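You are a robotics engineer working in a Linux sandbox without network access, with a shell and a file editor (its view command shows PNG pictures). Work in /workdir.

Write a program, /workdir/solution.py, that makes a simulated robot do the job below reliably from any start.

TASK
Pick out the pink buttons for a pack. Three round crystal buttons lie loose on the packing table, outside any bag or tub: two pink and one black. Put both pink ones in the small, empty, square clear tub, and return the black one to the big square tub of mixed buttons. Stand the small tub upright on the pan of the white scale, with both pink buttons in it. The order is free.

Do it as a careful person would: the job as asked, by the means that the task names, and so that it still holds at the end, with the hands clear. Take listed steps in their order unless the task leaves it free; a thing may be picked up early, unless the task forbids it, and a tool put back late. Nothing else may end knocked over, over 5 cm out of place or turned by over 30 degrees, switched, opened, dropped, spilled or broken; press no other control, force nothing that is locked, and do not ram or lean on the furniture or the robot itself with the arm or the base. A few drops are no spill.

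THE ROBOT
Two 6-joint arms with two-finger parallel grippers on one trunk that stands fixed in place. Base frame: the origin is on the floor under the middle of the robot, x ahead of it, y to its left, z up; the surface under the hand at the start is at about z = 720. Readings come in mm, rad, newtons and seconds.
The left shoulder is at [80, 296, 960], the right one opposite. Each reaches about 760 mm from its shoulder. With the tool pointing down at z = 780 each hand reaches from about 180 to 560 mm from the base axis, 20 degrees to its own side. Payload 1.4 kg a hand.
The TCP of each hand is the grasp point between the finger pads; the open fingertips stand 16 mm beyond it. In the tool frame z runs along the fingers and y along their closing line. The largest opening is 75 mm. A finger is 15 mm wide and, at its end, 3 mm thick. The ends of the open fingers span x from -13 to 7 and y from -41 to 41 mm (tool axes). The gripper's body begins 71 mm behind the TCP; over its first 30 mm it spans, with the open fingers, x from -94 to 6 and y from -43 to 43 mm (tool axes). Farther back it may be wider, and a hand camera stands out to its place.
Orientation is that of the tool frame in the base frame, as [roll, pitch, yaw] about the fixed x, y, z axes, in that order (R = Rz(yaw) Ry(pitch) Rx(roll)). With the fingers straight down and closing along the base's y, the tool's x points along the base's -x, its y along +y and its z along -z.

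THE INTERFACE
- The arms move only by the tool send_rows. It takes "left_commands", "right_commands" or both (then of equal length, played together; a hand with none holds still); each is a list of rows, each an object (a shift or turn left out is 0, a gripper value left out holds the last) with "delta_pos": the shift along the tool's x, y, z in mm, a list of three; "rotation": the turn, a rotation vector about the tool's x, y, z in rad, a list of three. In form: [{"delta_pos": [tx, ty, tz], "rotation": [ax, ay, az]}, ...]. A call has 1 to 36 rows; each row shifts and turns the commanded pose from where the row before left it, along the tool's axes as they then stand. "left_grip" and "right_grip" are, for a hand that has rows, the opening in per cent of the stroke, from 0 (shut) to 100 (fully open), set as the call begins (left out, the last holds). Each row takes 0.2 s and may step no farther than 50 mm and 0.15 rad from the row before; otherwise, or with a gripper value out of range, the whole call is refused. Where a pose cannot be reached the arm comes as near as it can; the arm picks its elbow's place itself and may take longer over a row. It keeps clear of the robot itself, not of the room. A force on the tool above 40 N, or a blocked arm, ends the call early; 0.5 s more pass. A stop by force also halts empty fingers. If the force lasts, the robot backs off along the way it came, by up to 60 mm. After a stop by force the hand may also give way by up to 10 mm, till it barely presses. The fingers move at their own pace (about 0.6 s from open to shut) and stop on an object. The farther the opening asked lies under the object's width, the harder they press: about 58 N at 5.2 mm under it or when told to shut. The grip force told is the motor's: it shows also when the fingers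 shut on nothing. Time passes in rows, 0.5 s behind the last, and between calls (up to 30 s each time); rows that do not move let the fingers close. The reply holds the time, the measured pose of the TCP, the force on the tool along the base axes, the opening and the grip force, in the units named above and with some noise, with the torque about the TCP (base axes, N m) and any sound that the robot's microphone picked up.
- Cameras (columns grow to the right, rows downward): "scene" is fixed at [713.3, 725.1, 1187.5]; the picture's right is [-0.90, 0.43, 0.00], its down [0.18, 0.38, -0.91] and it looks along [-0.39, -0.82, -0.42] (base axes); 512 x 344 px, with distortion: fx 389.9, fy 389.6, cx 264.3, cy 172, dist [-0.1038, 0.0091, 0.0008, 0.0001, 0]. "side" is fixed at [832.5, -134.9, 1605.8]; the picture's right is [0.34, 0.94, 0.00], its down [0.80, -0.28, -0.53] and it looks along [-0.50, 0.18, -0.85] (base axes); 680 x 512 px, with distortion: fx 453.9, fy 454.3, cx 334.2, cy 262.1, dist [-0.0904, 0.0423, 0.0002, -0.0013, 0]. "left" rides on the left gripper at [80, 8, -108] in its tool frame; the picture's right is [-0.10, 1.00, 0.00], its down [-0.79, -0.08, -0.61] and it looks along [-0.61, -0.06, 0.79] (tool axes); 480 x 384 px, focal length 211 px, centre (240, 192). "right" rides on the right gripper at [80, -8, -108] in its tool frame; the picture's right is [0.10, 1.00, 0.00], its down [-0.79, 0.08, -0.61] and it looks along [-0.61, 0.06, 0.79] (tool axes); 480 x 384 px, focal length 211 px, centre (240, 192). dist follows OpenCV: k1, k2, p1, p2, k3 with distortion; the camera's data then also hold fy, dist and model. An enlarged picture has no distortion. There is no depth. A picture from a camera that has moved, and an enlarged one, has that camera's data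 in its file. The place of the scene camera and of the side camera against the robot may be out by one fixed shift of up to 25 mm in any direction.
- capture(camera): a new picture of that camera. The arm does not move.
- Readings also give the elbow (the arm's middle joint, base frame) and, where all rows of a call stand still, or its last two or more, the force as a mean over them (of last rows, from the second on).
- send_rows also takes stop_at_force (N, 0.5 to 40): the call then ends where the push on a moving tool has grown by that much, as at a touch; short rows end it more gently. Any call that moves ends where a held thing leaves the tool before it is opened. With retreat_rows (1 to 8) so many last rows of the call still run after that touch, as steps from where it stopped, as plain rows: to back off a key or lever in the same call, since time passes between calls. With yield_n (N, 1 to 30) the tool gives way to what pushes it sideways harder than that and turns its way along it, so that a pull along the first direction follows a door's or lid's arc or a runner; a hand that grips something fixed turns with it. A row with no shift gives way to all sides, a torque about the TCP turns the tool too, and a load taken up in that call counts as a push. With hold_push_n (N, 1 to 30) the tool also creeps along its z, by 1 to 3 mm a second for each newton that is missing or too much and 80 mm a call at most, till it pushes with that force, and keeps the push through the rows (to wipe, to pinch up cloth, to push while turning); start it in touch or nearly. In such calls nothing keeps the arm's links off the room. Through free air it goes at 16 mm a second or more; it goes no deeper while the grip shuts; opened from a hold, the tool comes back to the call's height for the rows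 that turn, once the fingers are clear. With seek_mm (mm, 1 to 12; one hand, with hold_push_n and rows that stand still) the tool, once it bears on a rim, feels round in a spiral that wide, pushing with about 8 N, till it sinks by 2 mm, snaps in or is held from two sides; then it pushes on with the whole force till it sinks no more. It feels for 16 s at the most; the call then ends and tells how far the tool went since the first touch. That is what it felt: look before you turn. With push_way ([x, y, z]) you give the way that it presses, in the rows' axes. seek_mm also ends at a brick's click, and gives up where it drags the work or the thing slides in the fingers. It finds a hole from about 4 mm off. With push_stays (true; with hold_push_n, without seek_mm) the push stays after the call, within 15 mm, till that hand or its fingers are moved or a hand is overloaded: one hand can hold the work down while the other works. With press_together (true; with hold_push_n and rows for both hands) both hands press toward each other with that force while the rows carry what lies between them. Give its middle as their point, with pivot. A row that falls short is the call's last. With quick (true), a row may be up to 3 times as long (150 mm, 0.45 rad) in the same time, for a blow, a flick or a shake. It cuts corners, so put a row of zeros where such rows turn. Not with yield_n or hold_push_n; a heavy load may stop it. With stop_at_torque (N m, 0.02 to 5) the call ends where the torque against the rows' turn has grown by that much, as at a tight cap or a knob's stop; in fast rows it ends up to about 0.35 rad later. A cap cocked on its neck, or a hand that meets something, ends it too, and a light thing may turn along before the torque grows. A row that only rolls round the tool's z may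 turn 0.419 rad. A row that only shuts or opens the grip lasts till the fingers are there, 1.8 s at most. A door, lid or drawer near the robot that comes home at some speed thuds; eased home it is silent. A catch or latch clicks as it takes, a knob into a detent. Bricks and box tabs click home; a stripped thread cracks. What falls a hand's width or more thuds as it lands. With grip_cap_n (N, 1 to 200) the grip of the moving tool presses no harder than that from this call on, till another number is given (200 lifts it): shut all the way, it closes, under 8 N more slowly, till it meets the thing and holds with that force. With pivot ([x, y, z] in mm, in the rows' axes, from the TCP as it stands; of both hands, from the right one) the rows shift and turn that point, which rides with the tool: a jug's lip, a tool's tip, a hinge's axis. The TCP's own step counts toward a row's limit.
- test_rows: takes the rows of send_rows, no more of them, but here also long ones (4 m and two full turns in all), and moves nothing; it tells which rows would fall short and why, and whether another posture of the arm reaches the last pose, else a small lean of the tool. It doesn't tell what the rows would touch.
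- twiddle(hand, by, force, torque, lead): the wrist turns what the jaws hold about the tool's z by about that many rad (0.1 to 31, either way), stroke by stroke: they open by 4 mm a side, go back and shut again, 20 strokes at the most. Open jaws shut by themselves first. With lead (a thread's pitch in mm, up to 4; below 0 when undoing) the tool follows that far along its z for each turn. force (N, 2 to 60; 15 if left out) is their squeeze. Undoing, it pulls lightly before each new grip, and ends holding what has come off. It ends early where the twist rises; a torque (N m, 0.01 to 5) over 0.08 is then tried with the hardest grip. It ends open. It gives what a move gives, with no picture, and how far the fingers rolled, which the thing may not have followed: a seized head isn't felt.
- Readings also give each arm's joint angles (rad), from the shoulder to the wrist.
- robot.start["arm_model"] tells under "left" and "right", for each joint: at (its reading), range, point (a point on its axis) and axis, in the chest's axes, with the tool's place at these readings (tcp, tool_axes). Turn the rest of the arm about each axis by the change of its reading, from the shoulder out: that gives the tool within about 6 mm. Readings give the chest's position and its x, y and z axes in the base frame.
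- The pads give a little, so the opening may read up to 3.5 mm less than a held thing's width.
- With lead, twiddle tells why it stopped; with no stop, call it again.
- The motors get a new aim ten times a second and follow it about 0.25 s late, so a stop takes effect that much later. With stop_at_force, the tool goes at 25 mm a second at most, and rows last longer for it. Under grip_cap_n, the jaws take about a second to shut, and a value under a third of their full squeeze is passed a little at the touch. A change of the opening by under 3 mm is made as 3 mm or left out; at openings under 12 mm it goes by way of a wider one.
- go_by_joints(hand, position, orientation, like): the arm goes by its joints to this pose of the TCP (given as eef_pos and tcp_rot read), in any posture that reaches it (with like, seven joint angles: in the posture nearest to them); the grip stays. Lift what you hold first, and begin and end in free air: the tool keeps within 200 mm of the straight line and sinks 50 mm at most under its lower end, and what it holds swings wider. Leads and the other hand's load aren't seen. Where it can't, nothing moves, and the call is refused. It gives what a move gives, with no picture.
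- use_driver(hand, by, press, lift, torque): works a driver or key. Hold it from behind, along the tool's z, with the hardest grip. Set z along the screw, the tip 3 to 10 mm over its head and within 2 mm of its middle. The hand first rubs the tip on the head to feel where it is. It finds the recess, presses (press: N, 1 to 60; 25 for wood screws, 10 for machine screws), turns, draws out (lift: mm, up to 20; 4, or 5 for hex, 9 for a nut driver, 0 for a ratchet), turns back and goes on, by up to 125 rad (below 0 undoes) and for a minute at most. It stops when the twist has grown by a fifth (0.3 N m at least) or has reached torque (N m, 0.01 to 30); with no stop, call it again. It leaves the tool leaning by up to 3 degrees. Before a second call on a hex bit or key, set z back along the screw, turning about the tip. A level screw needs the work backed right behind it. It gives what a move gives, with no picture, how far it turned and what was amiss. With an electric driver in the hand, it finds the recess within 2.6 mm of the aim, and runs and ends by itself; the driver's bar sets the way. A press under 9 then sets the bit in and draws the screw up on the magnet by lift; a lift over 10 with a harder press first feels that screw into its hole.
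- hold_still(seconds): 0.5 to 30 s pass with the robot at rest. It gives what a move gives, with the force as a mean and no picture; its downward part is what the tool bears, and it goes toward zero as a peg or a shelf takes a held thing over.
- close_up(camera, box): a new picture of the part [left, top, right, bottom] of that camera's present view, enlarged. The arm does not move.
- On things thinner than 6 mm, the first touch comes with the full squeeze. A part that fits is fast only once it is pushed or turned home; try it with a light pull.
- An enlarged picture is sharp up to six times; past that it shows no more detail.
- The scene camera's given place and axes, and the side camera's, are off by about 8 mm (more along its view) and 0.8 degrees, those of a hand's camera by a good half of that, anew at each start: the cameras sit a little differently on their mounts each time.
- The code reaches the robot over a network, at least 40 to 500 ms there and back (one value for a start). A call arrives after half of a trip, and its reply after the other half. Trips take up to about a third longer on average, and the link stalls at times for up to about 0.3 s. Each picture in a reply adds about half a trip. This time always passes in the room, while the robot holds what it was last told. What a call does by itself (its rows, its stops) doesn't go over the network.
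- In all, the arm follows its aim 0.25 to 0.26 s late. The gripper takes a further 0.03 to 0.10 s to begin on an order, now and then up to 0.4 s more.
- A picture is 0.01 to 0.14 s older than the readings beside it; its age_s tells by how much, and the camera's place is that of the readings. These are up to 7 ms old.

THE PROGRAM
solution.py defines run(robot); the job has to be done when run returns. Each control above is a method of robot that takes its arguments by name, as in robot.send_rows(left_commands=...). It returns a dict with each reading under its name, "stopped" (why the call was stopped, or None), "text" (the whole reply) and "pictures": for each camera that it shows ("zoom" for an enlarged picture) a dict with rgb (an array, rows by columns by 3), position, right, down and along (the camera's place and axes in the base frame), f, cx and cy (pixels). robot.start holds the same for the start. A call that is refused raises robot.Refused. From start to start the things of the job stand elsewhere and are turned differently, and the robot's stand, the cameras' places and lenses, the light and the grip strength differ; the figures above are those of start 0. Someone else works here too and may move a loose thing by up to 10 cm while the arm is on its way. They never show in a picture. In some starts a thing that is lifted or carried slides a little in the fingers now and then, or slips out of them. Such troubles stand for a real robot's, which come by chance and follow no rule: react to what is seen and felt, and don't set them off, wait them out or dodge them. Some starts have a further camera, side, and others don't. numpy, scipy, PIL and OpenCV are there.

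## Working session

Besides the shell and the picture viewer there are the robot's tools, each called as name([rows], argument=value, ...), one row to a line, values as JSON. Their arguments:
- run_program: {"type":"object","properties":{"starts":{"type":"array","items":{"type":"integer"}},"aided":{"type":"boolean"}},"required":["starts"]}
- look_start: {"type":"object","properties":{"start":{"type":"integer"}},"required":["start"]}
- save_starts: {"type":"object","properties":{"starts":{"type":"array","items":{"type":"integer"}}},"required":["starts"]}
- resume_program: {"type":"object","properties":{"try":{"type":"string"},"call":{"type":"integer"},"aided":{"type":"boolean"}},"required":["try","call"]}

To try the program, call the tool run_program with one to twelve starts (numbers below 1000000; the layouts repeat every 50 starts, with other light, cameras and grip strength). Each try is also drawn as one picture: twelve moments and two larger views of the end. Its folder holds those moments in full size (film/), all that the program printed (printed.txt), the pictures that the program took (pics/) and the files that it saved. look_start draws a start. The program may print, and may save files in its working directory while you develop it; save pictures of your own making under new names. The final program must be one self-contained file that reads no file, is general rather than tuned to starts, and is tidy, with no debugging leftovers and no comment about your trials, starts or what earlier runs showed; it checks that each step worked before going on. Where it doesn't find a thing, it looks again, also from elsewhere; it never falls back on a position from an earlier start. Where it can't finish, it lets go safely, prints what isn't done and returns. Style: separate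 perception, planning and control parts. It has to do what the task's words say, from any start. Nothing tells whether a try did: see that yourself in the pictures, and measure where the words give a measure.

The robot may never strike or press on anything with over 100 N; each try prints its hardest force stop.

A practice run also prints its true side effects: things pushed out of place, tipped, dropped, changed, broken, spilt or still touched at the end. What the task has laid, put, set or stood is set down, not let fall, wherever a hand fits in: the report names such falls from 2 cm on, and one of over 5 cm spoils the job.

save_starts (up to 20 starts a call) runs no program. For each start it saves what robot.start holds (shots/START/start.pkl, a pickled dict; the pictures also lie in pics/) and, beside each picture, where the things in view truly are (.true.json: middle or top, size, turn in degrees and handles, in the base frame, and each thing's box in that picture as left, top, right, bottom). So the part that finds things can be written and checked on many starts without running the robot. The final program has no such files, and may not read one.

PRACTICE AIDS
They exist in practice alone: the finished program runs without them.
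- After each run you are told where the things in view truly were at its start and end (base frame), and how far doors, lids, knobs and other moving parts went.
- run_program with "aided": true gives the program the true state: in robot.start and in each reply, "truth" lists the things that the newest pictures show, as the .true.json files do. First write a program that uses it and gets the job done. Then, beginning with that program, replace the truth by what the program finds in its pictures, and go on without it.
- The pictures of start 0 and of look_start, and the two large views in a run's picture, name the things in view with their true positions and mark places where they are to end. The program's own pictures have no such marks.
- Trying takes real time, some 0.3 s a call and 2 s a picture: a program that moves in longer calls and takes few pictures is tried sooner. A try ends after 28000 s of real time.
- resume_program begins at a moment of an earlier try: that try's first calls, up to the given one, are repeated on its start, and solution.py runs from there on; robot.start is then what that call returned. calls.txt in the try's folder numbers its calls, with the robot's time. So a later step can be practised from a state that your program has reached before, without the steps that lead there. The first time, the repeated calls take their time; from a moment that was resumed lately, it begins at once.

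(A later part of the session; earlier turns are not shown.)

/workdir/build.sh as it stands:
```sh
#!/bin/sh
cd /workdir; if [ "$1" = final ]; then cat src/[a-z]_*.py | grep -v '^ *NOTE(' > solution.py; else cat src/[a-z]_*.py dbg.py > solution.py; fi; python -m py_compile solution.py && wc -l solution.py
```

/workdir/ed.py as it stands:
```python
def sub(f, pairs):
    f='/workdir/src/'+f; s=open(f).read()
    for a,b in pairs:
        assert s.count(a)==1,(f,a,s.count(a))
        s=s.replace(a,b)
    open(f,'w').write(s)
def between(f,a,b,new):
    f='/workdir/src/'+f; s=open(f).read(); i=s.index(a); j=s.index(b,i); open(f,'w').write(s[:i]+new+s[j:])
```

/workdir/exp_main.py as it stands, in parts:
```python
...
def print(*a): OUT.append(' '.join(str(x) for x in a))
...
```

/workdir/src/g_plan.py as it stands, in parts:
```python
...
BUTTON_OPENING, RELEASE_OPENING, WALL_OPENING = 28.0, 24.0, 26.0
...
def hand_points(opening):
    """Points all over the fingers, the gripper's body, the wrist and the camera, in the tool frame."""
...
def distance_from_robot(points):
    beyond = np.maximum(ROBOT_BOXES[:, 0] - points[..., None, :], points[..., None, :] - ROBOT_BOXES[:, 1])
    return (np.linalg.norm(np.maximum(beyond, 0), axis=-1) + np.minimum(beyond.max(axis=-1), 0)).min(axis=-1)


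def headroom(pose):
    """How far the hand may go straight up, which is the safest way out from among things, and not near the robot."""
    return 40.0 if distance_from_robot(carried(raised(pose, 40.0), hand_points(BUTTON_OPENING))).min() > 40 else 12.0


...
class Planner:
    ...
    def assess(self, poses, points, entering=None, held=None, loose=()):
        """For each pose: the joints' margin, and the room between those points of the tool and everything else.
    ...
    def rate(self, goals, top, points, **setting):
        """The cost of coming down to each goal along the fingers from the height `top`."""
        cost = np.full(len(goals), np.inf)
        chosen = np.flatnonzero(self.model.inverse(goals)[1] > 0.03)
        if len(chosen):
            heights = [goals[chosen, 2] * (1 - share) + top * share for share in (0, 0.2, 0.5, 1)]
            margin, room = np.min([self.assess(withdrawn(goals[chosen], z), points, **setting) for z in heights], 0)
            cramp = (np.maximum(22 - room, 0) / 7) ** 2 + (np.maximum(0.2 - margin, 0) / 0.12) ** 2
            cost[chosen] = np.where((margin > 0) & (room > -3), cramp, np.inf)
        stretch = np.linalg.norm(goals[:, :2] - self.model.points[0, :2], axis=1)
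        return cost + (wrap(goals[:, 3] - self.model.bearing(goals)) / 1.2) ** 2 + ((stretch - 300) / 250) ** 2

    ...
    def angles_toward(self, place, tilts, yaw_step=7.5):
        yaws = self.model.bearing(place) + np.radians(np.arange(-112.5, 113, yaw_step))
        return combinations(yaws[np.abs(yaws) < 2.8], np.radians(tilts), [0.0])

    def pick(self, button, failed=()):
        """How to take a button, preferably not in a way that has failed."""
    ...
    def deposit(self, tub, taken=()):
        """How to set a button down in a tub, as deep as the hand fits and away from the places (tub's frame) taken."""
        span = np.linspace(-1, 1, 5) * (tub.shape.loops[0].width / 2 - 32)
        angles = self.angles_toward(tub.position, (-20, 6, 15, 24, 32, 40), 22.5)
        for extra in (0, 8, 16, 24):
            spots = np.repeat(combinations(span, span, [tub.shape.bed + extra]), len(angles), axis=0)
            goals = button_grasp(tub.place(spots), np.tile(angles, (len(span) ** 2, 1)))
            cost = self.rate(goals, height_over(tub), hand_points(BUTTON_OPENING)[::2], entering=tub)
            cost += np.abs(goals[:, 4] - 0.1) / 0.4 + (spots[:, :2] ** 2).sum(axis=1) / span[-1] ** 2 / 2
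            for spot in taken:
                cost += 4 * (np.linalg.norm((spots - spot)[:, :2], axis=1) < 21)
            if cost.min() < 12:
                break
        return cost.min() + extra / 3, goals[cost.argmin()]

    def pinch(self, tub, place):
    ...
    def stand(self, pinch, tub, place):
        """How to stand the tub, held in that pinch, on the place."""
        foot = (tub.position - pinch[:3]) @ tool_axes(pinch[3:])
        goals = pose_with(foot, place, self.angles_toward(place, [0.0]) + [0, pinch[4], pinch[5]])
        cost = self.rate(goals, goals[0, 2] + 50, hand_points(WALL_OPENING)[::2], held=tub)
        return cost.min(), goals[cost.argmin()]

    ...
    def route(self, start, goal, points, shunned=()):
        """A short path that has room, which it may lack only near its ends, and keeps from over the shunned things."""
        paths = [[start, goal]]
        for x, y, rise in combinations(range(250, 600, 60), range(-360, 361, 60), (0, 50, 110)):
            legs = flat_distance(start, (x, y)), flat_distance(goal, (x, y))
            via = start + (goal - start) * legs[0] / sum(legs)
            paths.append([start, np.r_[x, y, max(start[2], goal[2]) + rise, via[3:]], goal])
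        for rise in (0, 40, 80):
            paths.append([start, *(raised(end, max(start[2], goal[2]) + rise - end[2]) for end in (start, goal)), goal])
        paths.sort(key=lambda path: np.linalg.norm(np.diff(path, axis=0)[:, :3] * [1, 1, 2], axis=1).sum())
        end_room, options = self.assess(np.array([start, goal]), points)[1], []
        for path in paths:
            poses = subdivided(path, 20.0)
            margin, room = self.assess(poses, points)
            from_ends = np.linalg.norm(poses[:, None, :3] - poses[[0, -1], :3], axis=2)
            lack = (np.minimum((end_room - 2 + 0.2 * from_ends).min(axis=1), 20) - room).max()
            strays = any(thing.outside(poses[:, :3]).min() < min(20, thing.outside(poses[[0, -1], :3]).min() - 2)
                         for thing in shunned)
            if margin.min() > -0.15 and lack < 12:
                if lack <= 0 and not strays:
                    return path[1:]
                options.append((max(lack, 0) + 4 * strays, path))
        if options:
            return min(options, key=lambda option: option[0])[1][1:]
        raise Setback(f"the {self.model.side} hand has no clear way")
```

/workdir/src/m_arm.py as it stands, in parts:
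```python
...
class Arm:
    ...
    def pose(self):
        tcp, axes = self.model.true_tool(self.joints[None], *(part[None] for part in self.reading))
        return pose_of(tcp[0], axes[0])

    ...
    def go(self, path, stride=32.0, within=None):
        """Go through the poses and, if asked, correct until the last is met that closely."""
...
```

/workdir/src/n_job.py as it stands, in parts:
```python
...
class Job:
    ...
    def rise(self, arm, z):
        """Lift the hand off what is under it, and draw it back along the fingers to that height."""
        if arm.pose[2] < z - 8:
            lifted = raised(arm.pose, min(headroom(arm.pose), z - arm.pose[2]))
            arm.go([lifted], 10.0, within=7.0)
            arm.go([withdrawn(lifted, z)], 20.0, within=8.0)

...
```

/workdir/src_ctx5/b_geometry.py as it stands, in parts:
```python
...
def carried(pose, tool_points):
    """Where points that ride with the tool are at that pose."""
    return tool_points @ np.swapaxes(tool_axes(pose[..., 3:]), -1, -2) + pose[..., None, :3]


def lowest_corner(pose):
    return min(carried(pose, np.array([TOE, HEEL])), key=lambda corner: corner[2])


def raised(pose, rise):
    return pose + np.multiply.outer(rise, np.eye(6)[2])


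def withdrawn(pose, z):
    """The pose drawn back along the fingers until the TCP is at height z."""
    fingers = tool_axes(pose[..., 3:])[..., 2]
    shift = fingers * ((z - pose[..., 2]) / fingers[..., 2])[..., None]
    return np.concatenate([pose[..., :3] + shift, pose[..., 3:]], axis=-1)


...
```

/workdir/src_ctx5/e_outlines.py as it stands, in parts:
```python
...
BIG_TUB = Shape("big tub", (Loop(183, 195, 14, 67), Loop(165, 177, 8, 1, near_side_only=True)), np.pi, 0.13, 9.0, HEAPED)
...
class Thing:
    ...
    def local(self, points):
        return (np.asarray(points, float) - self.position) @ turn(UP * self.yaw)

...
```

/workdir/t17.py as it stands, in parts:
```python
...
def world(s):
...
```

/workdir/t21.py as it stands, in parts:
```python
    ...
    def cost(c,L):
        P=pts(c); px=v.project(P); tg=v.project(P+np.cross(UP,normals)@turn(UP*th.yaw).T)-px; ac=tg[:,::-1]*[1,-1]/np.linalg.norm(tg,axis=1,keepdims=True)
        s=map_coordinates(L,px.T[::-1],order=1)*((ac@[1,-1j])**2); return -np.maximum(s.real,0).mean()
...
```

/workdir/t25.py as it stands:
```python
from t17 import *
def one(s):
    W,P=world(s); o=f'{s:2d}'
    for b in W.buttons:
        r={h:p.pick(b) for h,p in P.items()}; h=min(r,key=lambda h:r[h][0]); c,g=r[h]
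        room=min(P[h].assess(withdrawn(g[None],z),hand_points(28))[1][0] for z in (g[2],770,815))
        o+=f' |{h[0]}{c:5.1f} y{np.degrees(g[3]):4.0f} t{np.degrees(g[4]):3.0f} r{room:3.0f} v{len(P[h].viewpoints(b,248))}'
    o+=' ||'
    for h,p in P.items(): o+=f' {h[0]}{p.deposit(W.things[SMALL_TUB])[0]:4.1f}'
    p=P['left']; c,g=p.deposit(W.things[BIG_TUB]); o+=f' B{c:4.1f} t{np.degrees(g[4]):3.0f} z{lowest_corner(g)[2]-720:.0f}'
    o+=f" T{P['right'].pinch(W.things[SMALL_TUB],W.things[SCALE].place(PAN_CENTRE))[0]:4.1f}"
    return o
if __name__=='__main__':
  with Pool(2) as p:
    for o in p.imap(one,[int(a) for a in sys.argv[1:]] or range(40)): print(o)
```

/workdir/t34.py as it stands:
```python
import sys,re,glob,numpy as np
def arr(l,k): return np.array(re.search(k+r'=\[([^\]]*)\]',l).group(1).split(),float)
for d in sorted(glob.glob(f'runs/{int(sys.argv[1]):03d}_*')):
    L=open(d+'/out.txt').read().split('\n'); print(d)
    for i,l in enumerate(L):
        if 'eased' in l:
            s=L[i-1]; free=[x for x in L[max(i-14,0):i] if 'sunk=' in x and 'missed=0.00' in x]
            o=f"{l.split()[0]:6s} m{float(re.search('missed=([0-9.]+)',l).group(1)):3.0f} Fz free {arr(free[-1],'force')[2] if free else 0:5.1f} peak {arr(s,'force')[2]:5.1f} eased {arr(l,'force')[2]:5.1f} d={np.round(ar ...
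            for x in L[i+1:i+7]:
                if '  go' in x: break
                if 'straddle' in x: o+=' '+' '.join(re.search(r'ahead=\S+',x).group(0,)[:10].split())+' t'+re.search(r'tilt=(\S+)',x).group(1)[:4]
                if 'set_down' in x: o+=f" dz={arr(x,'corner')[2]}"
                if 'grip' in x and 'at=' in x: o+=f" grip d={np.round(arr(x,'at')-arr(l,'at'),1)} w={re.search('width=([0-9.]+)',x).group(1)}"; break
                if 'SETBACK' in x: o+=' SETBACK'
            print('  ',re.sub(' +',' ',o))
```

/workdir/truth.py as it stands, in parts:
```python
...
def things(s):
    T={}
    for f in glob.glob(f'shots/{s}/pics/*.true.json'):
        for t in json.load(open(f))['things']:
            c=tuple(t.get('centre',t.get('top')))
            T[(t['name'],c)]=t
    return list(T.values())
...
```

run_program(starts=[172,131,137,136,104])

```text
start 172: the program ran to its end; ended at 283 s after 212 calls; force stops 0; side effects: none; picture: runs/026_start172/film.png
truly, at the start (base frame, mm): crystal button middle [673.0, 273.0, 723.0], turned -85.0 degrees; small tub middle [499.0, -18.0, 745.0], turned -99.0 degrees; crystal button middle [322.0, -126.0, 723.0], turned -179.0 degrees; button scale pan top [628.0, -280.0, 738.0], turned -90.0 degrees; crystal button middle [590.0, 232.0, 723.0], turned -138.0 degrees; square tub middle [713.0, -13.0, 754.0], turned -102.0 degrees; button scale tare button middle [524.0, -335.0, 739.0], slid to -0.0 (shut 0.0, open 2.0); hanging shirt middle [516.0, 755.0, 1187.0], its own corners [[219.0, 767.0, 918.0], [814.0, 741.0, 876.0], [713.0, 755.0, 1479.0], [314.0, 755.0, 1482.0]], 12% lying open; lilac crystal button middle [622.0, 484.0, 728.0], turned -72.0 degrees; crystal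 button middle [622.0, 510.0, 728.0], turned -18.0 degrees; button scale middle [610.0, -280.0, 729.0], turned -90.0 degrees; crystal button middle [624.0, 449.0, 727.0], turned -37.0 degrees; crystal button middle [623.0, 434.0, 727.0], turned -24.0 degrees; lilac crystal button middle [629.0, 498.0, 728.0], turned -48.0 degrees; lilac crystal button middle [624.0, 399.0, 728.0], turned 55.0 degrees
truly, at the end (base frame, mm): crystal button middle [495.0, -2.0, 727.0], turned -112.0 degrees; small tub middle [499.0, -18.0, 745.0], turned -99.0 degrees; crystal button middle [485.0, -32.0, 727.0], turned -160.0 degrees; button scale pan top [628.0, -280.0, 738.0], turned -90.0 degrees; crystal button middle [663.0, 66.0, 737.0], turned 134.0 degrees; square tub middle [713.0, -13.0, 754.0], turned -102.0 degrees; lilac crystal button middle [714.0, 161.0, 723.0], turned 26.0 degrees; lilac crystal button middle [728.0, 168.0, 723.0], turned 86.0 degrees; lilac crystal button middle [716.0, 180.0, 723.0], turned 4.0 degrees; lilac crystal button middle [703.0, 187.0, 723.0], turned -6.0 degrees; lilac crystal button middle [745.0, 175.0, 723.0], turned -28.0 degrees; small zip bag middle [734.0, 187.0, 724.0], its own corners [[682.0, 196.0, 725.0], [706.0, 142.0, 725.0], [787.0, 177.0, 722.0], [762.0, 232.0, 721.0]], 100% lying open; lilac crystal button middle [717.0, 196.0, 723.0], turned -76.0 degrees; lilac crystal button middle [736.0, 187.0, 723.0], turned -86.0 degrees; lilac crystal button middle [731.0, 201.0, 723.0], turned -36.0 degrees; narrow zip bag middle [731.0, 325.0, 722.0], its own corners [[691.0, 355.0, 721.0], [687.0, 300.0, 722.0], [767.0, 295.0, 723.0], [771.0, 350.0, 721.0]], 100% lying open
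truly, parts that move: button scale tare button slides from 0 (shut) to 2 (open) mm: -0 at the start, -0 to -0 on the way, -0 at the end
Setback: the left arm falls short of its goal.
Setback: the left hand has no clear way.
Setback: the left hand has no clear way.
Setback: the left hand has no clear way.
Setback: the left hand has no clear way.
Setback: the left hand has no clear way.
Setback: the left hand has no clear way.
Setback: the left hand has no clear way.
Setback: the left hand has no clear way.
Setback: the left hand has no clear way.
Setback: the left hand has no clear way.
Setback: the left hand has no clear way.
Setback: the left hand has no clear way.
Setback: the left hand has no clear way.
Setback: the left hand has no clear way.
Setback: the left hand has no clear way.
Setback: the left hand has no clear way.
Setback: the left hand has no clear way.
Setback: the left hand has no clear way.
Setback: the left hand has no clear way.
Setback: the left hand has no clear way.
Setback: the left hand has no clear way.
Setback: the left hand has no clear way.
Setback: the left hand has no clear way.
Setback: the left hand has no clear way.
Setback: the left hand has no clear way.
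Setback: the left hand has no clear way.
Setback: the left hand has no clear way.
Setback: the left hand has no clear way.
Setback: the left hand has no clear way.
Setback: the left hand has no clear way.
Setback: the left hand has no clear way.
Setback: the left hand has no clear way.
Not done: the black button is not in the big tub; the small tub is not on the pan of the scale.

start 131: the program ran to its end; ended at 320 s after 247 calls; force stops 0; side effects: none; picture: runs/026_start131/film.png
truly, at the start (base frame, mm): crystal button middle [479.0, 157.0, 723.0], turned -168.0 degrees; small tub middle [335.0, 170.0, 745.0], turned -164.0 degrees; crystal button middle [347.0, -89.0, 723.0], turned -141.0 degrees; button scale pan top [528.0, -180.0, 738.0], turned -90.0 degrees; crystal button middle [510.0, 355.0, 723.0], turned -143.0 degrees; square tub middle [625.0, 64.0, 754.0], turned -162.0 degrees; button scale tare button middle [424.0, -235.0, 739.0], slid to -0.0 (shut 0.0, open 2.0); button scale middle [510.0, -180.0, 729.0], turned -90.0 degrees; lilac crystal button middle [603.0, 287.0, 723.0], turned -6.0 degrees; lilac crystal button middle [614.0, 261.0, 723.0], turned 26.0 degrees
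truly, at the end (base frame, mm): crystal button middle [554.0, -176.0, 745.0], turned -15.0 degrees; small tub middle [529.0, -179.0, 763.0], turned 119.0 degrees; crystal button middle [524.0, -169.0, 745.0], turned 163.0 degrees; button scale pan top [528.0, -180.0, 738.0], turned -90.0 degrees; crystal button middle [561.0, 124.0, 738.0], turned 157.0 degrees; square tub middle [624.0, 67.0, 754.0], turned -163.0 degrees; button scale tare button middle [424.0, -235.0, 739.0], slid to -0.0 (shut 0.0, open 2.0); lilac crystal button middle [525.0, 484.0, 728.0], turned 84.0 degrees; lilac crystal button middle [524.0, 499.0, 728.0], turned 55.0 degrees; lilac crystal button middle [534.0, 474.0, 729.0], turned 42.0 degrees; crystal button middle [523.0, 534.0, 727.0], turned -24.0 degrees; lilac crystal button middle [539.0, 487.0, 729.0], turned -66.0 degrees; lilac crystal button middle [538.0, 500.0, 730.0], turned 84.0 degrees; lilac crystal button middle [548.0, 476.0, 732.0], turned -13.0 degrees; narrow zip bag of seven lilac buttons middle [554.0, 488.0, 735.0], its own corners [[507.0, 511.0, 730.0], [510.0, 459.0, 729.0], [603.0, 464.0, 738.0], [599.0, 517.0, 739.0]], 100% lying open; lilac crystal button middle [551.0, 495.0, 732.0], turned -43.0 degrees
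truly, parts that move: button scale tare button slides from 0 (shut) to 2 (open) mm: -0 at the start, -0 to -0 on the way, -0 at the end
Done.

start 137: the program ran to its end; ended at 393 s after 284 calls; force stops 0; side effects: none; picture: runs/026_start137/film.png
truly, at the start (base frame, mm): crystal button middle [488.0, 171.0, 723.0], turned -8.0 degrees; small tub middle [355.0, 50.0, 745.0], turned 24.0 degrees; crystal button middle [298.0, -147.0, 723.0], turned -162.0 degrees; button scale pan top [628.0, -280.0, 738.0], turned -90.0 degrees; crystal button middle [650.0, 138.0, 723.0], turned -142.0 degrees; square tub middle [650.0, -58.0, 754.0], turned 166.0 degrees; button scale tare button middle [524.0, -335.0, 739.0], slid to -0.0 (shut 0.0, open 2.0); hanging shirt middle [516.0, 755.0, 1187.0], its own corners [[219.0, 767.0, 918.0], [814.0, 741.0, 876.0], [713.0, 755.0, 1479.0], [314.0, 755.0, 1482.0]], 12% lying open; button scale middle [610.0, -280.0, 729.0], turned -90.0 degrees
truly, at the end (base frame, mm): crystal button middle [651.0, -270.0, 745.0], turned -125.0 degrees; small tub middle [629.0, -280.0, 763.0], turned -66.0 degrees; crystal button middle [621.0, -259.0, 745.0], turned 117.0 degrees; button scale pan top [628.0, -280.0, 738.0], turned -90.0 degrees; crystal button middle [642.0, 27.0, 737.0], turned 69.0 degrees; square tub middle [650.0, -56.0, 754.0], turned 166.0 degrees; button scale tare button middle [524.0, -335.0, 739.0], slid to -0.0 (shut 0.0, open 2.0)
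truly, parts that move: button scale tare button slides from 0 (shut) to 2 (open) mm: -0 at the start, -0 to -0 on the way, -0 at the end
Done.

start 136: the program ran to its end; ended at 418 s after 278 calls; force stops 0; side effects: none; picture: runs/026_start136/film.png
truly, at the start (base frame, mm): crystal button middle [501.0, 304.0, 723.0], turned -20.0 degrees; small tub middle [328.0, 79.0, 745.0], turned 43.0 degrees; crystal button middle [407.0, -60.0, 723.0], turned -134.0 degrees; button scale pan top [578.0, -180.0, 738.0], turned -90.0 degrees; crystal button middle [679.0, 216.0, 723.0], turned -129.0 degrees; square tub middle [656.0, 69.0, 754.0], turned 168.0 degrees; button scale tare button middle [474.0, -235.0, 739.0], slid to -0.0 (shut 0.0, open 2.0); button scale middle [560.0, -180.0, 729.0], turned -90.0 degrees
truly, at the end (base frame, mm): crystal button middle [591.0, -183.0, 745.0], turned -157.0 degrees; small tub middle [582.0, -176.0, 763.0], turned -32.0 degrees; crystal button middle [579.0, -161.0, 745.0], turned 147.0 degrees; button scale pan top [578.0, -180.0, 738.0], turned -90.0 degrees; crystal button middle [634.0, 99.0, 728.0], turned 4.0 degrees; square tub middle [656.0, 69.0, 754.0], turned 168.0 degrees; button scale tare button middle [474.0, -235.0, 739.0], slid to -0.0 (shut 0.0, open 2.0); narrow zip bag of seven lilac buttons middle [604.0, 488.0, 735.0], its own corners [[557.0, 511.0, 730.0], [560.0, 459.0, 729.0], [653.0, 464.0, 738.0], [649.0, 517.0, 739.0]], 100% lying open; narrow zip bag of eight lilac buttons middle [600.0, 542.0, 734.0], its own corners [[647.0, 518.0, 728.0], [644.0, 571.0, 729.0], [552.0, 566.0, 738.0], [555.0, 513.0, 737.0]], 100% lying open; oblong tub middle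 [602.0, 542.0, 745.0], turned -87.0 degrees
truly, parts that move: button scale tare button slides from 0 (shut) to 2 (open) mm: -0 at the start, -0 to -0 on the way, -0 at the end
Done.

start 104: the program ran to its end; ended at 371 s after 285 calls; force stops 0; side effects: none; picture: runs/026_start104/film.png
truly, at the start (base frame, mm): crystal button middle [547.0, 155.0, 723.0], turned 94.0 degrees; small tub middle [353.0, 32.0, 745.0], turned 96.0 degrees; crystal button middle [277.0, -163.0, 723.0], turned -30.0 degrees; button scale pan top [528.0, -180.0, 738.0], turned -90.0 degrees; crystal button middle [477.0, 176.0, 723.0], turned -50.0 degrees; square tub middle [566.0, 27.0, 754.0], turned -90.0 degrees; button scale tare button middle [424.0, -235.0, 739.0], slid to -0.0 (shut 0.0, open 2.0); button scale middle [510.0, -180.0, 729.0], turned -90.0 degrees; lilac crystal button middle [524.0, 499.0, 728.0], turned 55.0 degrees; lilac crystal button middle [525.0, 484.0, 728.0], turned 84.0 degrees; crystal button middle [523.0, 534.0, 727.0], turned -24.0 degrees; lilac crystal button middle [534.0, 474.0, 729.0], turned 42.0 degrees; crystal button middle [524.0, 549.0, 727.0], turned -37.0 degrees; lilac crystal button middle [538.0, 500.0, 730.0], turned 84.0 degrees; lilac crystal button middle [539.0, 487.0, 729.0], turned -66.0 degrees; lilac crystal button middle [522.0, 584.0, 728.0], turned -72.0 degrees
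truly, at the end (base frame, mm): crystal button middle [539.0, -169.0, 745.0], turned -39.0 degrees; small tub middle [529.0, -176.0, 763.0], turned 81.0 degrees; crystal button middle [519.0, -187.0, 745.0], turned -26.0 degrees; button scale pan top [528.0, -180.0, 738.0], turned -90.0 degrees; crystal button middle [534.0, 54.0, 735.0], turned -52.0 degrees; square tub middle [566.0, 27.0, 754.0], turned -90.0 degrees; button scale tare button middle [424.0, -235.0, 739.0], slid to -0.0 (shut 0.0, open 2.0); lilac crystal button middle [525.0, 484.0, 728.0], turned 84.0 degrees; lilac crystal button middle [524.0, 499.0, 728.0], turned 55.0 degrees; lilac crystal button middle [534.0, 474.0, 729.0], turned 42.0 degrees; crystal button middle [523.0, 534.0, 727.0], turned -24.0 degrees; lilac crystal button middle [539.0, 487.0, 729.0], turned -66.0 degrees; lilac crystal button middle [538.0, 500.0, 730.0], turned 84.0 degrees; crystal button middle [524.0, 549.0, 727.0], turned -37.0 degrees; lilac crystal button middle [548.0, 476.0, 732.0], turned -13.0 degrees; narrow zip bag of seven lilac buttons middle [554.0, 488.0, 735.0], its own corners [[507.0, 511.0, 730.0], [510.0, 459.0, 729.0], [603.0, 464.0, 738.0], [599.0, 517.0, 739.0]], 100% lying open
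truly, parts that move: button scale tare button slides from 0 (shut) to 2 (open) mm: -0 at the start, -0 to -0 on the way, -0 at the end
Setback: the left arm was stopped: stopped in row 3 (left hand): the held thing left the tool; the commanded pose is now the measured one.
Done.
```

```bash
cd /workdir; grep -m1 -B32 -A14 'SETBACK' runs/026_start172/out.txt | sed 's/  */ /g' | cut -c1-170; echo; grep -m1 -B9 -A6 'SETBACK' runs/026_start104/out.txt | sed 's/  */ /g' | cut -c1-190; python t34.py 26 | grep -E 'ahead|runs'
```

```text
[183] sunk sunk=0.40 missed=16.98 limit=17.79 force=[-5.2 0.5 9.5] at=[590.6 230.2 736.1]
[184] eased missed=20.07 force=[10.4 -1.7 1.2] at=[590.6 230. 737.2]
[184] lower touched=True off=[ 1.6 0.2 17.9 0.2 0.5 -0.1]
[185] fit a=None
[185] straddle view=28 corner=[-1.7 0.6 -0.1] floor=719.85 ahead=3.10 aside=-0.79 window=[-0.8 7.4] size=0.92 score=0.82 angles=[ 0.2 0.5 -0.1] tilt=18.51
[186] grip side=l asked=[0.] width=13.20 force=[ 3.1 -0.7 2.2] at=[591.1 229.7 737. ]
[186] go side=l n=1 to=[591.1 229.7 777. -7.5 18.7 -0.1] d=40.00 miss_before=[ 2.1 -0.1 3.5 0.1 0.7 -0.1]
[187] go side=l n=1 to=[591.1 229.7 777. -7.5 18.7 -0.1] d=15.42 miss_before=[ -7.5 1.1 -13.4 0.1 -1.6 -0.2]
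[188] go side=l n=1 to=[578.4 231.4 815. -7.5 18.7 -0.1] d=38.03 miss_before=[ 1.4 -0.6 2.8 0.2 0.2 -0. ]
[189] go side=l n=1 to=[601.7 67.3 827. -3.5 40. 0. ] d=165.76 miss_before=[ 3.8 0.2 1.8 -0.2 0.6 0.3]
[191] sight view=29 thing=big tub ok=True at=[710.9 -20.5 720. ] moved=[ 6.7 -6.1 0. ] turned=0.62
[191] go side=l n=1 to=[607.5 60.1 827. -2.9 40. 0. ] d=11.60 miss_before=[-4.2 -2.6 3.4 -0.5 -0.2 -0.1]
[192] go side=l n=1 to=[607.5 60.1 827. -2.9 40. 0. ] d=3.36 miss_before=[ 2.8 -0. 1.9 0.3 0.4 -0.1]
[193] go side=l n=1 to=[632. 58.9 797.8 -2.9 40. 0. ] d=36.78 miss_before=[ 1.7 -0.6 -0.4 0. 0.4 -0.1]
[194] go side=l n=1 to=[655.5 57.7 799.3 -2.9 40. 0. ] d=25.07 miss_before=[-1.3 0.7 5. 0.1 0.2 -0.2]
[195] sunk sunk=18.22 missed=0.00 limit=21.43 force=[-1.6 0.4 0.5] at=[647. 60.8 784.5]
[195] go side=l n=1 to=[655.5 57.7 781. -2.9 40. 0. ] d=9.69 miss_before=[ -8.5 3.1 -14.7 0.2 -1.6 0.5]
[196] sunk sunk=0.00 missed=0.00 limit=21.43 force=[ 2.3 -0.4 -0.2] at=[662.9 52.2 802. ]
[197] sunk sunk=25.39 missed=3.50 limit=21.43 force=[ 4.7 -2. -0.8] at=[657. 57.4 776.6]
[197] lower touched=False off=[ 1.5 -0.3 -2.2 -0.2 0.6 -0.3]
[198] set_down corner=[64.6 62.2 38.8] opening=12.90
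[199] grip side=l asked=[24.] width=24.00 force=[-3.9 1. 3.7] at=[664.6 53. 786.9]
[199] grip side=l asked=[24.] width=24.00 force=[-3.9 1. 3.7] at=[664.6 53. 786.9]
[199] go side=l n=1 to=[664.6 53. 826.9 -3.2 42.8 -1.1] d=40.00 miss_before=[ 9.1 -4.7 5.9 -0.3 2.8 -1.1]
[200] go side=l n=1 to=[664.6 53. 826.9 -3.2 42.8 -1.1] d=19.45 miss_before=[-10.9 6.3 -14.9 0.1 -1.8 0.6]
[201] go side=l n=1 to=[664.6 53. 826.9 -3.2 42.8 -1.1] d=12.11 miss_before=[ 0.2 0.5 12.1 -0.1 1.8 -0.7]
[202] go side=l n=1 to=[664.6 53. 826.9 -3.2 42.8 -1.1] d=12.71 miss_before=[ -6.7 3.5 -10.2 -0.3 -0.8 0.5]
[203] go side=l n=1 to=[664.6 53. 826.9 -3.2 42.8 -1.1] d=8.29 miss_before=[-1.3 0.2 8.2 -0.2 1.8 -0.8]
[204] go side=l n=1 to=[664.6 53. 826.9 -3.2 42.8 -1.1] d=12.71 miss_before=[-8.1 5.4 -8.1 0.4 -1.3 0.7]
[205] go side=l n=1 to=[661.8 53.2 830. -3.2 42.8 -1.1] d=4.18 miss_before=[-1.1 -0.7 6.8 -0.2 2. -0.6]
[206] go side=l n=1 to=[661.8 53.2 830. -3.2 42.8 -1.1] d=18.88 miss_before=[ -6.6 4.5 -17.1 0. -1.9 0.8]
[207] go side=l n=1 to=[661.8 53.2 830. -3.2 42.8 -1.1] d=31.53 miss_before=[ 7.8 -4.3 30.2 -0.2 3.7 -1.6]
[208] SETBACK why=the left arm falls short of its goal
[208] grip side=l asked=[24.] width=24.00 force=[ 3.1 0. -3.3] at=[647.5 57.3 796.1]
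[208] go side=l n=1 to=[647.5 57.3 830. -3.4 38.8 0.3] d=33.94 miss_before=[-14.3 4. -33.9 -0.2 -4. 1.4]
[209] go side=l n=1 to=[647.5 57.3 830. -3.4 38.8 0.3] d=3.28 miss_before=[-1.9 0.9 2.5 0. 0.6 -0.2]
[210] grip side=r asked=[24.] width=23.70 force=[-0.7 0.5 -0.5] at=[ 252.3 -433.2 987.2]
[211] grip side=l asked=[75.] width=75.00 force=[-0.7 0.9 -1.1] at=[648.9 56.4 844.2]
[211] SETBACK why=the left hand has no clear way
[211] grip side=l asked=[75.] width=75.00 force=[-0.7 0.9 -1.1] at=[648.9 56.4 844.2]
[211] grip side=r asked=[24.] width=23.70 force=[-0.2 0.2 0.4] at=[ 252.3 -433.2 987.2]
[211] grip side=l asked=[75.] width=75.00 force=[-0.7 0.9 -1.1] at=[648.9 56.4 844.2]
[211] SETBACK why=the left hand has no clear way
[211] grip side=l asked=[75.] width=75.00 force=[-0.7 0.9 -1.1] at=[648.9 56.4 844.2]
[211] grip side=r asked=[24.] width=23.70 force=[-0.2 0.2 0.4] at=[ 252.3 -433.2 987.2]
[211] grip side=l asked=[75.] width=75.00 force=[-0.7 0.9 -1.1] at=[648.9 56.4 844.2]
[211] SETBACK why=the left hand has no clear way

[115] sunk sunk=0.12 missed=8.00 limit=17.23 force=[-14.2 2.1 7.7] at=[557.8 158.1 742.4]
[116] sunk sunk=0.12 missed=11.38 limit=17.23 force=[-11.5 1.3 7. ] at=[557.9 158.2 742.3]
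[117] sunk sunk=0.14 missed=14.77 limit=17.23 force=[-9. 0.3 8. ] at=[558.2 158.5 742.2]
[118] eased missed=18.12 force=[3.3 0.4 1.8] at=[557.4 158.5 742.9]
[118] lower touched=True off=[ 0.2 -0.6 24.4 0.3 -0.9 0.3]
[119] fit a=None
[119] straddle view=23 corner=[ 0.1 -0.3 6.4] floor=726.42 ahead=-2.23 aside=-0.21 window=[-4.7 3.8] size=0.94 score=0.90 angles=[ 0.3 -0.9 0.3] tilt=-27.89
[120] grip side=l asked=[0.] width=12.70 force=[2.7 0.7 1.7] at=[555.9 158.7 742.8]
[120] go side=l n=1 to=[556.9 158. 778.6 80.7 -27.7 0.7] d=40.00 miss_before=[-0.3 -1.1 -1. -0.1 -0.7 0.7]
[121] SETBACK why=the left arm was stopped: stopped in row 3 (left hand): the held thing left the tool; the commanded pose is now the measured one
[122] grip side=l asked=[24.] width=23.90 force=[-1.3 -0.3 -1. ] at=[551.6 158.9 746.8]
[122] go side=l n=1 to=[551.6 158.9 786.8 80.5 -26.9 1.7] d=40.00 miss_before=[ -5.3 0.9 -31.8 -0.2 0.8 1. ]
[123] go side=l n=1 to=[556.4 180.3 830. 80.5 -26.9 1.7] d=52.04 miss_before=[-2.1 0.5 -3.9 -0. -0. 0.6]
[124] grip side=r asked=[24.] width=23.90 force=[ 0.3 0.3 -0.5] at=[ 251.7 -429.2 983.5]
[125] grip side=l asked=[28.] width=28.10 force=[ 3.3 -0.1 -1.9] at=[555.8 178.5 824.5]
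[125] go side=l n=2 to=[527.9 162.7 849.7 -16.2 20. 0. ] d=40.84 miss_before=[-0.7 -1.8 -5.5 -0.1 -0.3 0.6]
runs/026_start104
   [68] m 10 Fz free 9.1 peak 15.5 eased 5.9 d=[ 0. -0.1 0.2] ahead=4.03 t7.76 grip d=[ 0.3 1.8 -0.1] w=12.90
   [118] m 18 Fz free -0.3 peak 8.0 eased 1.8 d=[-0.8 0. 0.7] ahead=-2.2 t-27. grip d=[-1.5 0.2 -0.1] w=12.70
   [148] m 19 Fz free 2.6 peak 7.0 eased -0.1 d=[0.1 0. 0.7] ahead=-1.8 t-35.
   [165] m 19 Fz free 3.4 peak 9.1 eased 1.2 d=[0.1 0.1 0.8] ahead=1.26 t-35. grip d=[-0.3 0.3 0. ] w=12.90
   [217] m 15 Fz free 3.1 peak 8.9 eased 2.4 d=[0. 0.1 0.7] ahead=3.82 t8.44 grip d=[-0.1 0.6 0. ] w=12.90
runs/026_start131
   [68] m 13 Fz free 4.7 peak 10.7 eased 4.0 d=[0.5 0.2 0.5] ahead=3.32 t7.68 grip d=[ 0. 0.7 -0.1] w=12.90
   [118] m 15 Fz free 2.9 peak 6.7 eased 2.3 d=[-0.2 0.3 0.6] ahead=-8.1 t-12. grip d=[-2.7 0.3 0. ] w=12.60
   [172] m 17 Fz free 3.2 peak 8.9 eased 2.8 d=[ 0.2 -0.2 1. ] ahead=8.42 t7.66 grip d=[0.8 1.6 0.1] w=12.60
runs/026_start136
   [69] m 16 Fz free 5.0 peak 9.9 eased 2.9 d=[-0.1 -0.5 1.2] ahead=1.11 t7.68
   [85] m 16 Fz free 5.2 peak 10.8 eased 4.0 d=[0. 0.4 1.1] ahead=5.54 t7.96 grip d=[1.7 1.9 0. ] w=13.20
   [134] m 17 Fz free 3.5 peak 7.3 eased 3.3 d=[ 0.1 -0.1 0.6] ahead=2.60 t8.21 grip d=[0.2 0.5 0. ] w=13.20
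   [187] m 23 Fz free 3.5 peak 8.3 eased 2.0 d=[0. 0. 1.] ahead=-7.2 t40.2
   [205] m 22 Fz free 4.6 peak 9.3 eased 2.3 d=[0. 0.2 1.2] ahead=0.32 t40.1 grip d=[ 0.4 -0.1 -0.1] w=12.60
runs/026_start137
   [71] m 17 Fz free 4.1 peak 9.5 eased 3.6 d=[0.1 0.3 0.6] ahead=5.79 t7.50 grip d=[ 1.2 -1.5 -0.2] w=13.00
   [118] m 12 Fz free 3.3 peak 15.6 eased 5.1 d=[0.1 0.1 0.7] ahead=1.41 t8.20
   [131] m 12 Fz free 4.7 peak 13.3 eased 2.8 d=[0.6 0.1 0.4] ahead=3.98 t8.26 grip d=[ 0.1 -0.5 0. ] w=13.30
   [184] m 23 Fz free 4.9 peak 11.3 eased 2.6 d=[0.5 0.9 1.5] ahead=-2.5 t33.6
   [201] m 22 Fz free 2.3 peak 8.7 eased 0.2 d=[0. 0.3 1.3] ahead=1.43 t33.0 grip d=[ 0.8 -0.1 -0.2] w=13.00
runs/026_start172
   [69] m 13 Fz free 4.8 peak 12.7 eased 3.1 d=[-0.5 1. 0.9] ahead=4.39 t7.44 grip d=[ 0.4 0.4 -0.3] w=12.60
   [129] m 23 Fz free 2.6 peak 5.8 eased 1.2 d=[ 0. -0.3 0.6] ahead=0.21 t33.8 grip d=[-0.4 -0.5 0.2] w=12.90
   [184] m 20 Fz free 2.8 peak 9.5 eased 1.2 d=[ 0. -0.2 1.1] ahead=3.10 t18.5 grip d=[ 0.5 -0.3 -0.2] w=13.20
```

```bash
cd /workdir; python - <<'E'
from ed import *
sub('g_plan.py',[("""        angles = self.angles_toward(tub.position, (-20, 6, 15, 24, 32, 40), 22.5)
        for extra in (0, 8, 16, 24):
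""","""        for extra in (0, 8, 16, 24):
            angles = self.angles_toward(tub.position, (-20, 6, 15, 24, 32, 40 + extra / 3), 22.5)
"""),
("if margin.min() > -0.15 and lack < 12:","if margin[3:].min(initial=0) > -0.15 and lack < 12:"),
('''"""A short path that has room, which it may lack only near its ends, and keeps from over the shunned things."""''',
 '''"""A short path that keeps from over the shunned things. It may be cramped only as far as its ends are."""''')])
E
./build.sh; cat > t35.py <<'E'
from t17 import *
for s in map(int,sys.argv[1:]):
    W,P=world(s); p=P['left']; tub=W.things[BIG_TUB]
    c,g=p.deposit(tub); m,r=p.assess(np.array([g,withdrawn(g,827),raised(g,40)]),hand_points(28),entering=tub)
    print(s,round(c,1),np.degrees(g[3:5]).round(),tub.local(lowest_corner(g)).round(),m.round(2),r.round())
    for b in W.buttons:
        c,g=p.pick(b)
        if c<np.inf and g[4]>0.4: print('   pick',b.position.round(),round(c,1),np.degrees(g[3:5]).round(),p.assess(np.array([g,withdrawn(g,815),raised(g,40)]),hand_points(28))[0].round(2))
E
python t35.py 22 37 35 36 13 10
```

```text
1568 solution.py
22 14.1 [-26.  48.] [-65. -32.  33.] [0.2 0.8 0.1] [ 1. 24. 11.]
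   pick [673. 273. 720.] 5.4 [-3. 33.] [0.3 0.7 0.3]
37 7.7 [-9. 40.] [ 33. -65.   9.] [0.2 0.8 0.2] [ 0. 25. 11.]
   pick [650. 138. 720.] 5.4 [-15.  33.] [0.3 0.7 0.3]
35 3.9 [-24.  32.] [66. 34.  9.] [0.1 0.6 0.1] [ 0. 23.  3.]
36 2.9 [ 1. 32.] [34.  0.  9.] [0.2 0.6 0.2] [12. 23. 34.]
   pick [679. 216. 720.] 7.7 [-30.  37.] [0.2 0.7 0.2]
13 3.1 [-2. 32.] [33. 34.  9.] [0.3 0.7 0.3] [13. 25. 33.]
10 1.5 [-21.  15.] [-35. -37.   9.] [0.3 0.4 0.2] [18. 39. 34.]
   pick [677. 261. 720.] 5.5 [-4. 33.] [0.2 0.7 0.2]
```

```bash
cd /workdir; grep -n '::2' src/*.py | cut -c1-170; sed -i 's/hand_points(BUTTON_OPENING)\[::2\]/hand_points(BUTTON_OPENING)/; s/hand_points(WALL_OPENING)\[::2\]/hand_points(WALL_OPENING)/' src/g_plan.py; ./build.sh; time python t35.py 22 37 35 36 13 10 3 2 | grep -v pick; python t25.py | sed 's/.*||//' | paste - - 
```

```text
src/g_plan.py:132:            cost = self.rate(goals, height_over(tub), hand_points(BUTTON_OPENING)[::2], entering=tub)
src/g_plan.py:157:        cost = self.rate(goals, goals[0, 2] + 50, hand_points(WALL_OPENING)[::2], held=tub)
1568 solution.py
22 15.1 [-26.  48.] [-33. -32.  33.] [0.1 0.8 0. ] [14. 24. 40.]
37 11.7 [-31.  40.] [ 33. -33.   9.] [0.2 0.8 0.1] [ 2. 23. 27.]
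35 5.8 [-24.  32.] [33. 34.  9.] [0.1 0.6 0. ] [12. 25. 32.]
36 4.3 [-21.  32.] [34. -0.  9.] [0.3 0.7 0.3] [13. 23. 36.]
13 4.6 [-2. 32.] [33. 34.  9.] [0.3 0.7 0.3] [13. 25. 33.]
10 1.6 [ 1. 15.] [-33. -37.   9.] [0.3 0.4 0.2] [22. 44. 35.]
3 2.8 [-7. 24.] [-35.  34.   9.] [0.3 0.6 0.3] [17. 28. 36.]
2 2.2 [-1. 24.] [ 35. -33.   9.] [0.5 0.7 0.4] [22. 30. 41.]
 l 1.1 r 0.9 B 0.8 t  6 z9 T 3.8	 l 2.4 r 2.4 B 0.5 t  6 z9 T 4.3
 l 0.6 r 1.6 B 2.2 t 24 z9 T 3.4	 l 1.0 r 0.8 B 2.8 t 24 z9 T 3.1
 l 1.0 r 1.2 B 1.6 t 15 z9 T 3.3	 l 0.8 r 2.2 B 2.4 t 24 z9 T 5.0
 l 1.0 r 1.1 B 2.0 t 15 z9 T 3.2	 l 0.7 r 0.9 B 2.2 t 24 z9 T 3.2
 l 0.9 r 1.5 B 2.3 t 24 z9 T 4.1	 l 2.9 r 5.4 B 0.8 t  6 z9 T 4.2
 l 2.3 r 2.4 B 1.6 t 15 z9 T 3.9	 l 0.9 r 0.7 B 1.8 t 15 z9 T 3.4
 l 0.6 r 1.2 B 4.1 t 32 z9 T 3.7	 l 0.9 r 1.1 B 4.6 t 32 z9 T 3.9
 l 1.0 r 0.8 B 2.6 t 24 z9 T 2.9	 l 1.5 r 1.3 B 0.6 t  6 z9 T 4.4
 l 0.9 r 1.6 B 3.2 t 32 z9 T 3.6	 l 0.6 r 1.1 B 1.3 t 15 z9 T 4.3
 l 1.0 r 0.9 B 2.1 t 24 z9 T 3.3	 l 0.9 r 0.6 B 3.1 t 24 z9 T 4.2
 l 0.7 r 1.1 B 0.7 t  6 z9 T 3.3	 l 2.6 r 2.1 B 0.6 t  6 z9 T 4.3
 l 1.5 r 1.7 B15.1 t 48 z33 T 5.0	 l 0.6 r 2.4 B 0.9 t  6 z9 T 4.7
 l 0.9 r 0.7 B 2.6 t 24 z9 T 3.7	 l 0.8 r 1.0 B 1.5 t 15 z9 T 3.3
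 l 0.5 r 1.4 B 2.5 t 24 z9 T 3.9	 l 0.9 r 1.6 B 2.0 t 24 z9 T 5.0
 l 1.4 r 0.7 B 0.8 t  6 z9 T 3.0	 l 1.0 r 1.3 B 1.3 t 15 z9 T 3.5
 l 0.6 r 0.9 B 1.3 t 15 z9 T 3.1	 l 0.9 r 1.9 B 2.5 t 24 z9 T 4.3
 l 1.1 r 1.0 B 1.4 t 15 z9 T 2.9	 l 2.4 r 2.9 B 0.9 t  6 z9 T 3.6
 l 0.8 r 1.2 B 1.5 t 15 z9 T 3.5	 l 1.0 r 1.4 B 5.8 t 32 z9 T 4.3
 l 0.5 r 0.9 B 4.3 t 32 z9 T 3.8	 l 0.7 r 1.0 B11.7 t 40 z9 T 4.5
 l 0.9 r 1.1 B 0.5 t  6 z9 T 4.2	 l 1.4 r 1.2 B 0.5 t  6 z9 T 3.9
real	0m16.241s
user	0m15.742s
sys	0m0.685s
```

```bash
cd /workdir; python - <<'E'
from ed import *
sub('g_plan.py',[("(np.maximum(0.2 - margin, 0) / 0.12) ** 2","(np.maximum(0.2 - margin, 0) / 0.08) ** 2"),
("""(tub.shape.loops[0].width / 2 - 32)
""","""(tub.shape.loops[0].width / 2 - 32)
        options = []
"""),
("""            if cost.min() < 12:
                break
        return cost.min() + extra / 3, goals[cost.argmin()]
""","""            options.append((cost.min() + extra / 3, goals[cost.argmin()]))
            if cost.min() < 6:
                break
        return min(options, key=lambda option: option[0])
"""),
('''def headroom(pose):
    """How far the hand may go straight up, which is the safest way out from among things, and not near the robot."""
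    return 40.0 if distance_from_robot(carried(raised(pose, 40.0), hand_points(BUTTON_OPENING))).min() > 40 else 12.0
''','''def lifted_clear(pose, z):
    """The first pose on the way up to z. It lies steeply above, and not far where the robot's own body is overhead."""
    overhead = distance_from_robot(carried(raised(pose, 40.0), hand_points(BUTTON_OPENING))).min() < 40
    rise = min(12.0 if overhead else 40.0, z - pose[2])
    return withdrawn(raised(pose, 0.75 * rise), pose[2] + rise)
''')])
sub('n_job.py',[("raised(arm.pose, min(headroom(arm.pose), z - arm.pose[2]))","lifted_clear(arm.pose, z)"),
("arm.go([lifted], 10.0, within=7.0)","arm.go([lifted], 10.0, within=10.0)")])
E
./build.sh; python t35.py 22 37 35 36 13 | grep -v pick; python t25.py 4 8 27 32 33 15 25| cut -c1-170
```

```text
1572 solution.py
22 14.2 [-26.  40.] [-66. -66.   9.] [0.2 0.8 0.2] [ 0. 40.  1.]
37 11.0 [-9. 43.] [ 33. -33.  17.] [0.2 0.8 0.2] [ 8. 25. 34.]
35 7.0 [-24.  32.] [33. 34.  9.] [0.1 0.6 0. ] [12. 25. 32.]
36 4.3 [-21.  32.] [34. -0.  9.] [0.3 0.7 0.3] [13. 23. 36.]
13 4.6 [-2. 32.] [33. 34.  9.] [0.3 0.7 0.3] [13. 25. 33.]
 4 |r  0.1 y  55 t  8 r 27 v3 |l  5.7 y  81 t-27 r 32 v3 |l  0.5 y  -2 t  8 r 19 v3 || l 1.0 r 1.2 B 1.6 t 15 z9 T 3.3
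 8 |r  3.9 y  76 t-20 r 14 v3 |l  0.3 y -11 t  8 r 24 v3 |l  2.3 y  44 t-12 r 21 v3 || l 0.9 r 1.5 B 2.3 t 24 z9 T 4.1
27 |r  0.0 y  52 t  8 r 23 v3 |l 14.7 y -20 t 40 r  3 v3 |l  0.5 y  -1 t  8 r 18 v3 || l 0.9 r 1.6 B 2.0 t 24 z9 T 5.0
32 |r 12.5 y   7 t-33 r  4 v2 |l  0.2 y -45 t  8 r 21 v3 |l  0.0 y -14 t  8 r 32 v3 || l 1.1 r 1.0 B 1.4 t 15 z9 T 2.9
33 |r  4.7 y  67 t-33 r 15 v3 |l  6.0 y  85 t-33 r 26 v3 |l  1.4 y -16 t 13 r 19 v3 || l 2.4 r 2.9 B 0.9 t  6 z9 T 3.6
15 |l  0.3 y -72 t  8 r 22 v3 |l  4.7 y  -1 t 13 r  9 v3 |l  0.0 y   3 t  8 r 92 v3 || l 1.5 r 1.3 B 0.6 t  6 z9 T 4.4
25 |r  0.1 y  52 t  8 r 30 v3 |l  6.7 y -17 t 33 r 16 v3 |l  0.0 y  -9 t  8 r 57 v3 || l 0.8 r 1.0 B 1.5 t 15 z9 T 3.3
```

```bash
cd /workdir; python - <<'E'
from ed import *
between('g_plan.py','        span = np.linspace(-1, 1, 5)','            angles = self.angles_toward(tub.position, (-20, 6','''        options = []
        for count, extra in ((5, 0), (9, 0), (9, 12), (9, 24)):
            span = np.linspace(-1, 1, count) * (tub.shape.loops[0].width / 2 - 32)
''')
sub('g_plan.py',[("(len(span) ** 2, 1)","(count ** 2, 1)")])
E
./build.sh; time python t35.py 22 37 35 | grep -v pick; sed -n '/def deposit/,/return min/p' src/g_plan.py
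```

```text
1572 solution.py
22 14.2 [-26.  40.] [-49. -66.   9.] [0.2 0.8 0.1] [ 0. 38.  9.]
37 9.6 [-31.  44.] [ 16. -33.  21.] [0.2 0.8 0.1] [14. 24. 38.]
35 3.5 [-24.  40.] [ 0. 17.  9.] [0.3 0.9 0.3] [20. 26. 33.]
    def deposit(self, tub, taken=()):
        """How to set a button down in a tub, as deep as the hand fits and away from the places (tub's frame) taken."""
        options = []
        for count, extra in ((5, 0), (9, 0), (9, 12), (9, 24)):
            span = np.linspace(-1, 1, count) * (tub.shape.loops[0].width / 2 - 32)
            angles = self.angles_toward(tub.position, (-20, 6, 15, 24, 32, 40 + extra / 3), 22.5)
            spots = np.repeat(combinations(span, span, [tub.shape.bed + extra]), len(angles), axis=0)
            goals = button_grasp(tub.place(spots), np.tile(angles, (count ** 2, 1)))
            cost = self.rate(goals, height_over(tub), hand_points(BUTTON_OPENING), entering=tub)
            cost += np.abs(goals[:, 4] - 0.1) / 0.4 + (spots[:, :2] ** 2).sum(axis=1) / span[-1] ** 2 / 2
            for spot in taken:
                cost += 4 * (np.linalg.norm((spots - spot)[:, :2], axis=1) < 21)
            options.append((cost.min() + extra / 3, goals[cost.argmin()]))
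            if cost.min() < 6:
                break
        return min(options, key=lambda option: option[0])
real	0m6.342s
user	0m6.246s
sys	0m0.292s
```

```bash
cd /workdir; sed -i 's|cost.min() + extra / 3, goals|cost.min() + (extra / 10) ** 2, goals|' src/g_plan.py; ./build.sh; python t35.py 22 37 35 | grep -v pick
```

```text
1572 solution.py
22 14.2 [-26.  40.] [-49. -66.   9.] [0.2 0.8 0.1] [ 0. 38.  9.]
37 7.0 [-31.  44.] [ 16. -33.  21.] [0.2 0.8 0.1] [14. 24. 38.]
35 3.5 [-24.  40.] [ 0. 17.  9.] [0.3 0.9 0.3] [20. 26. 33.]
```

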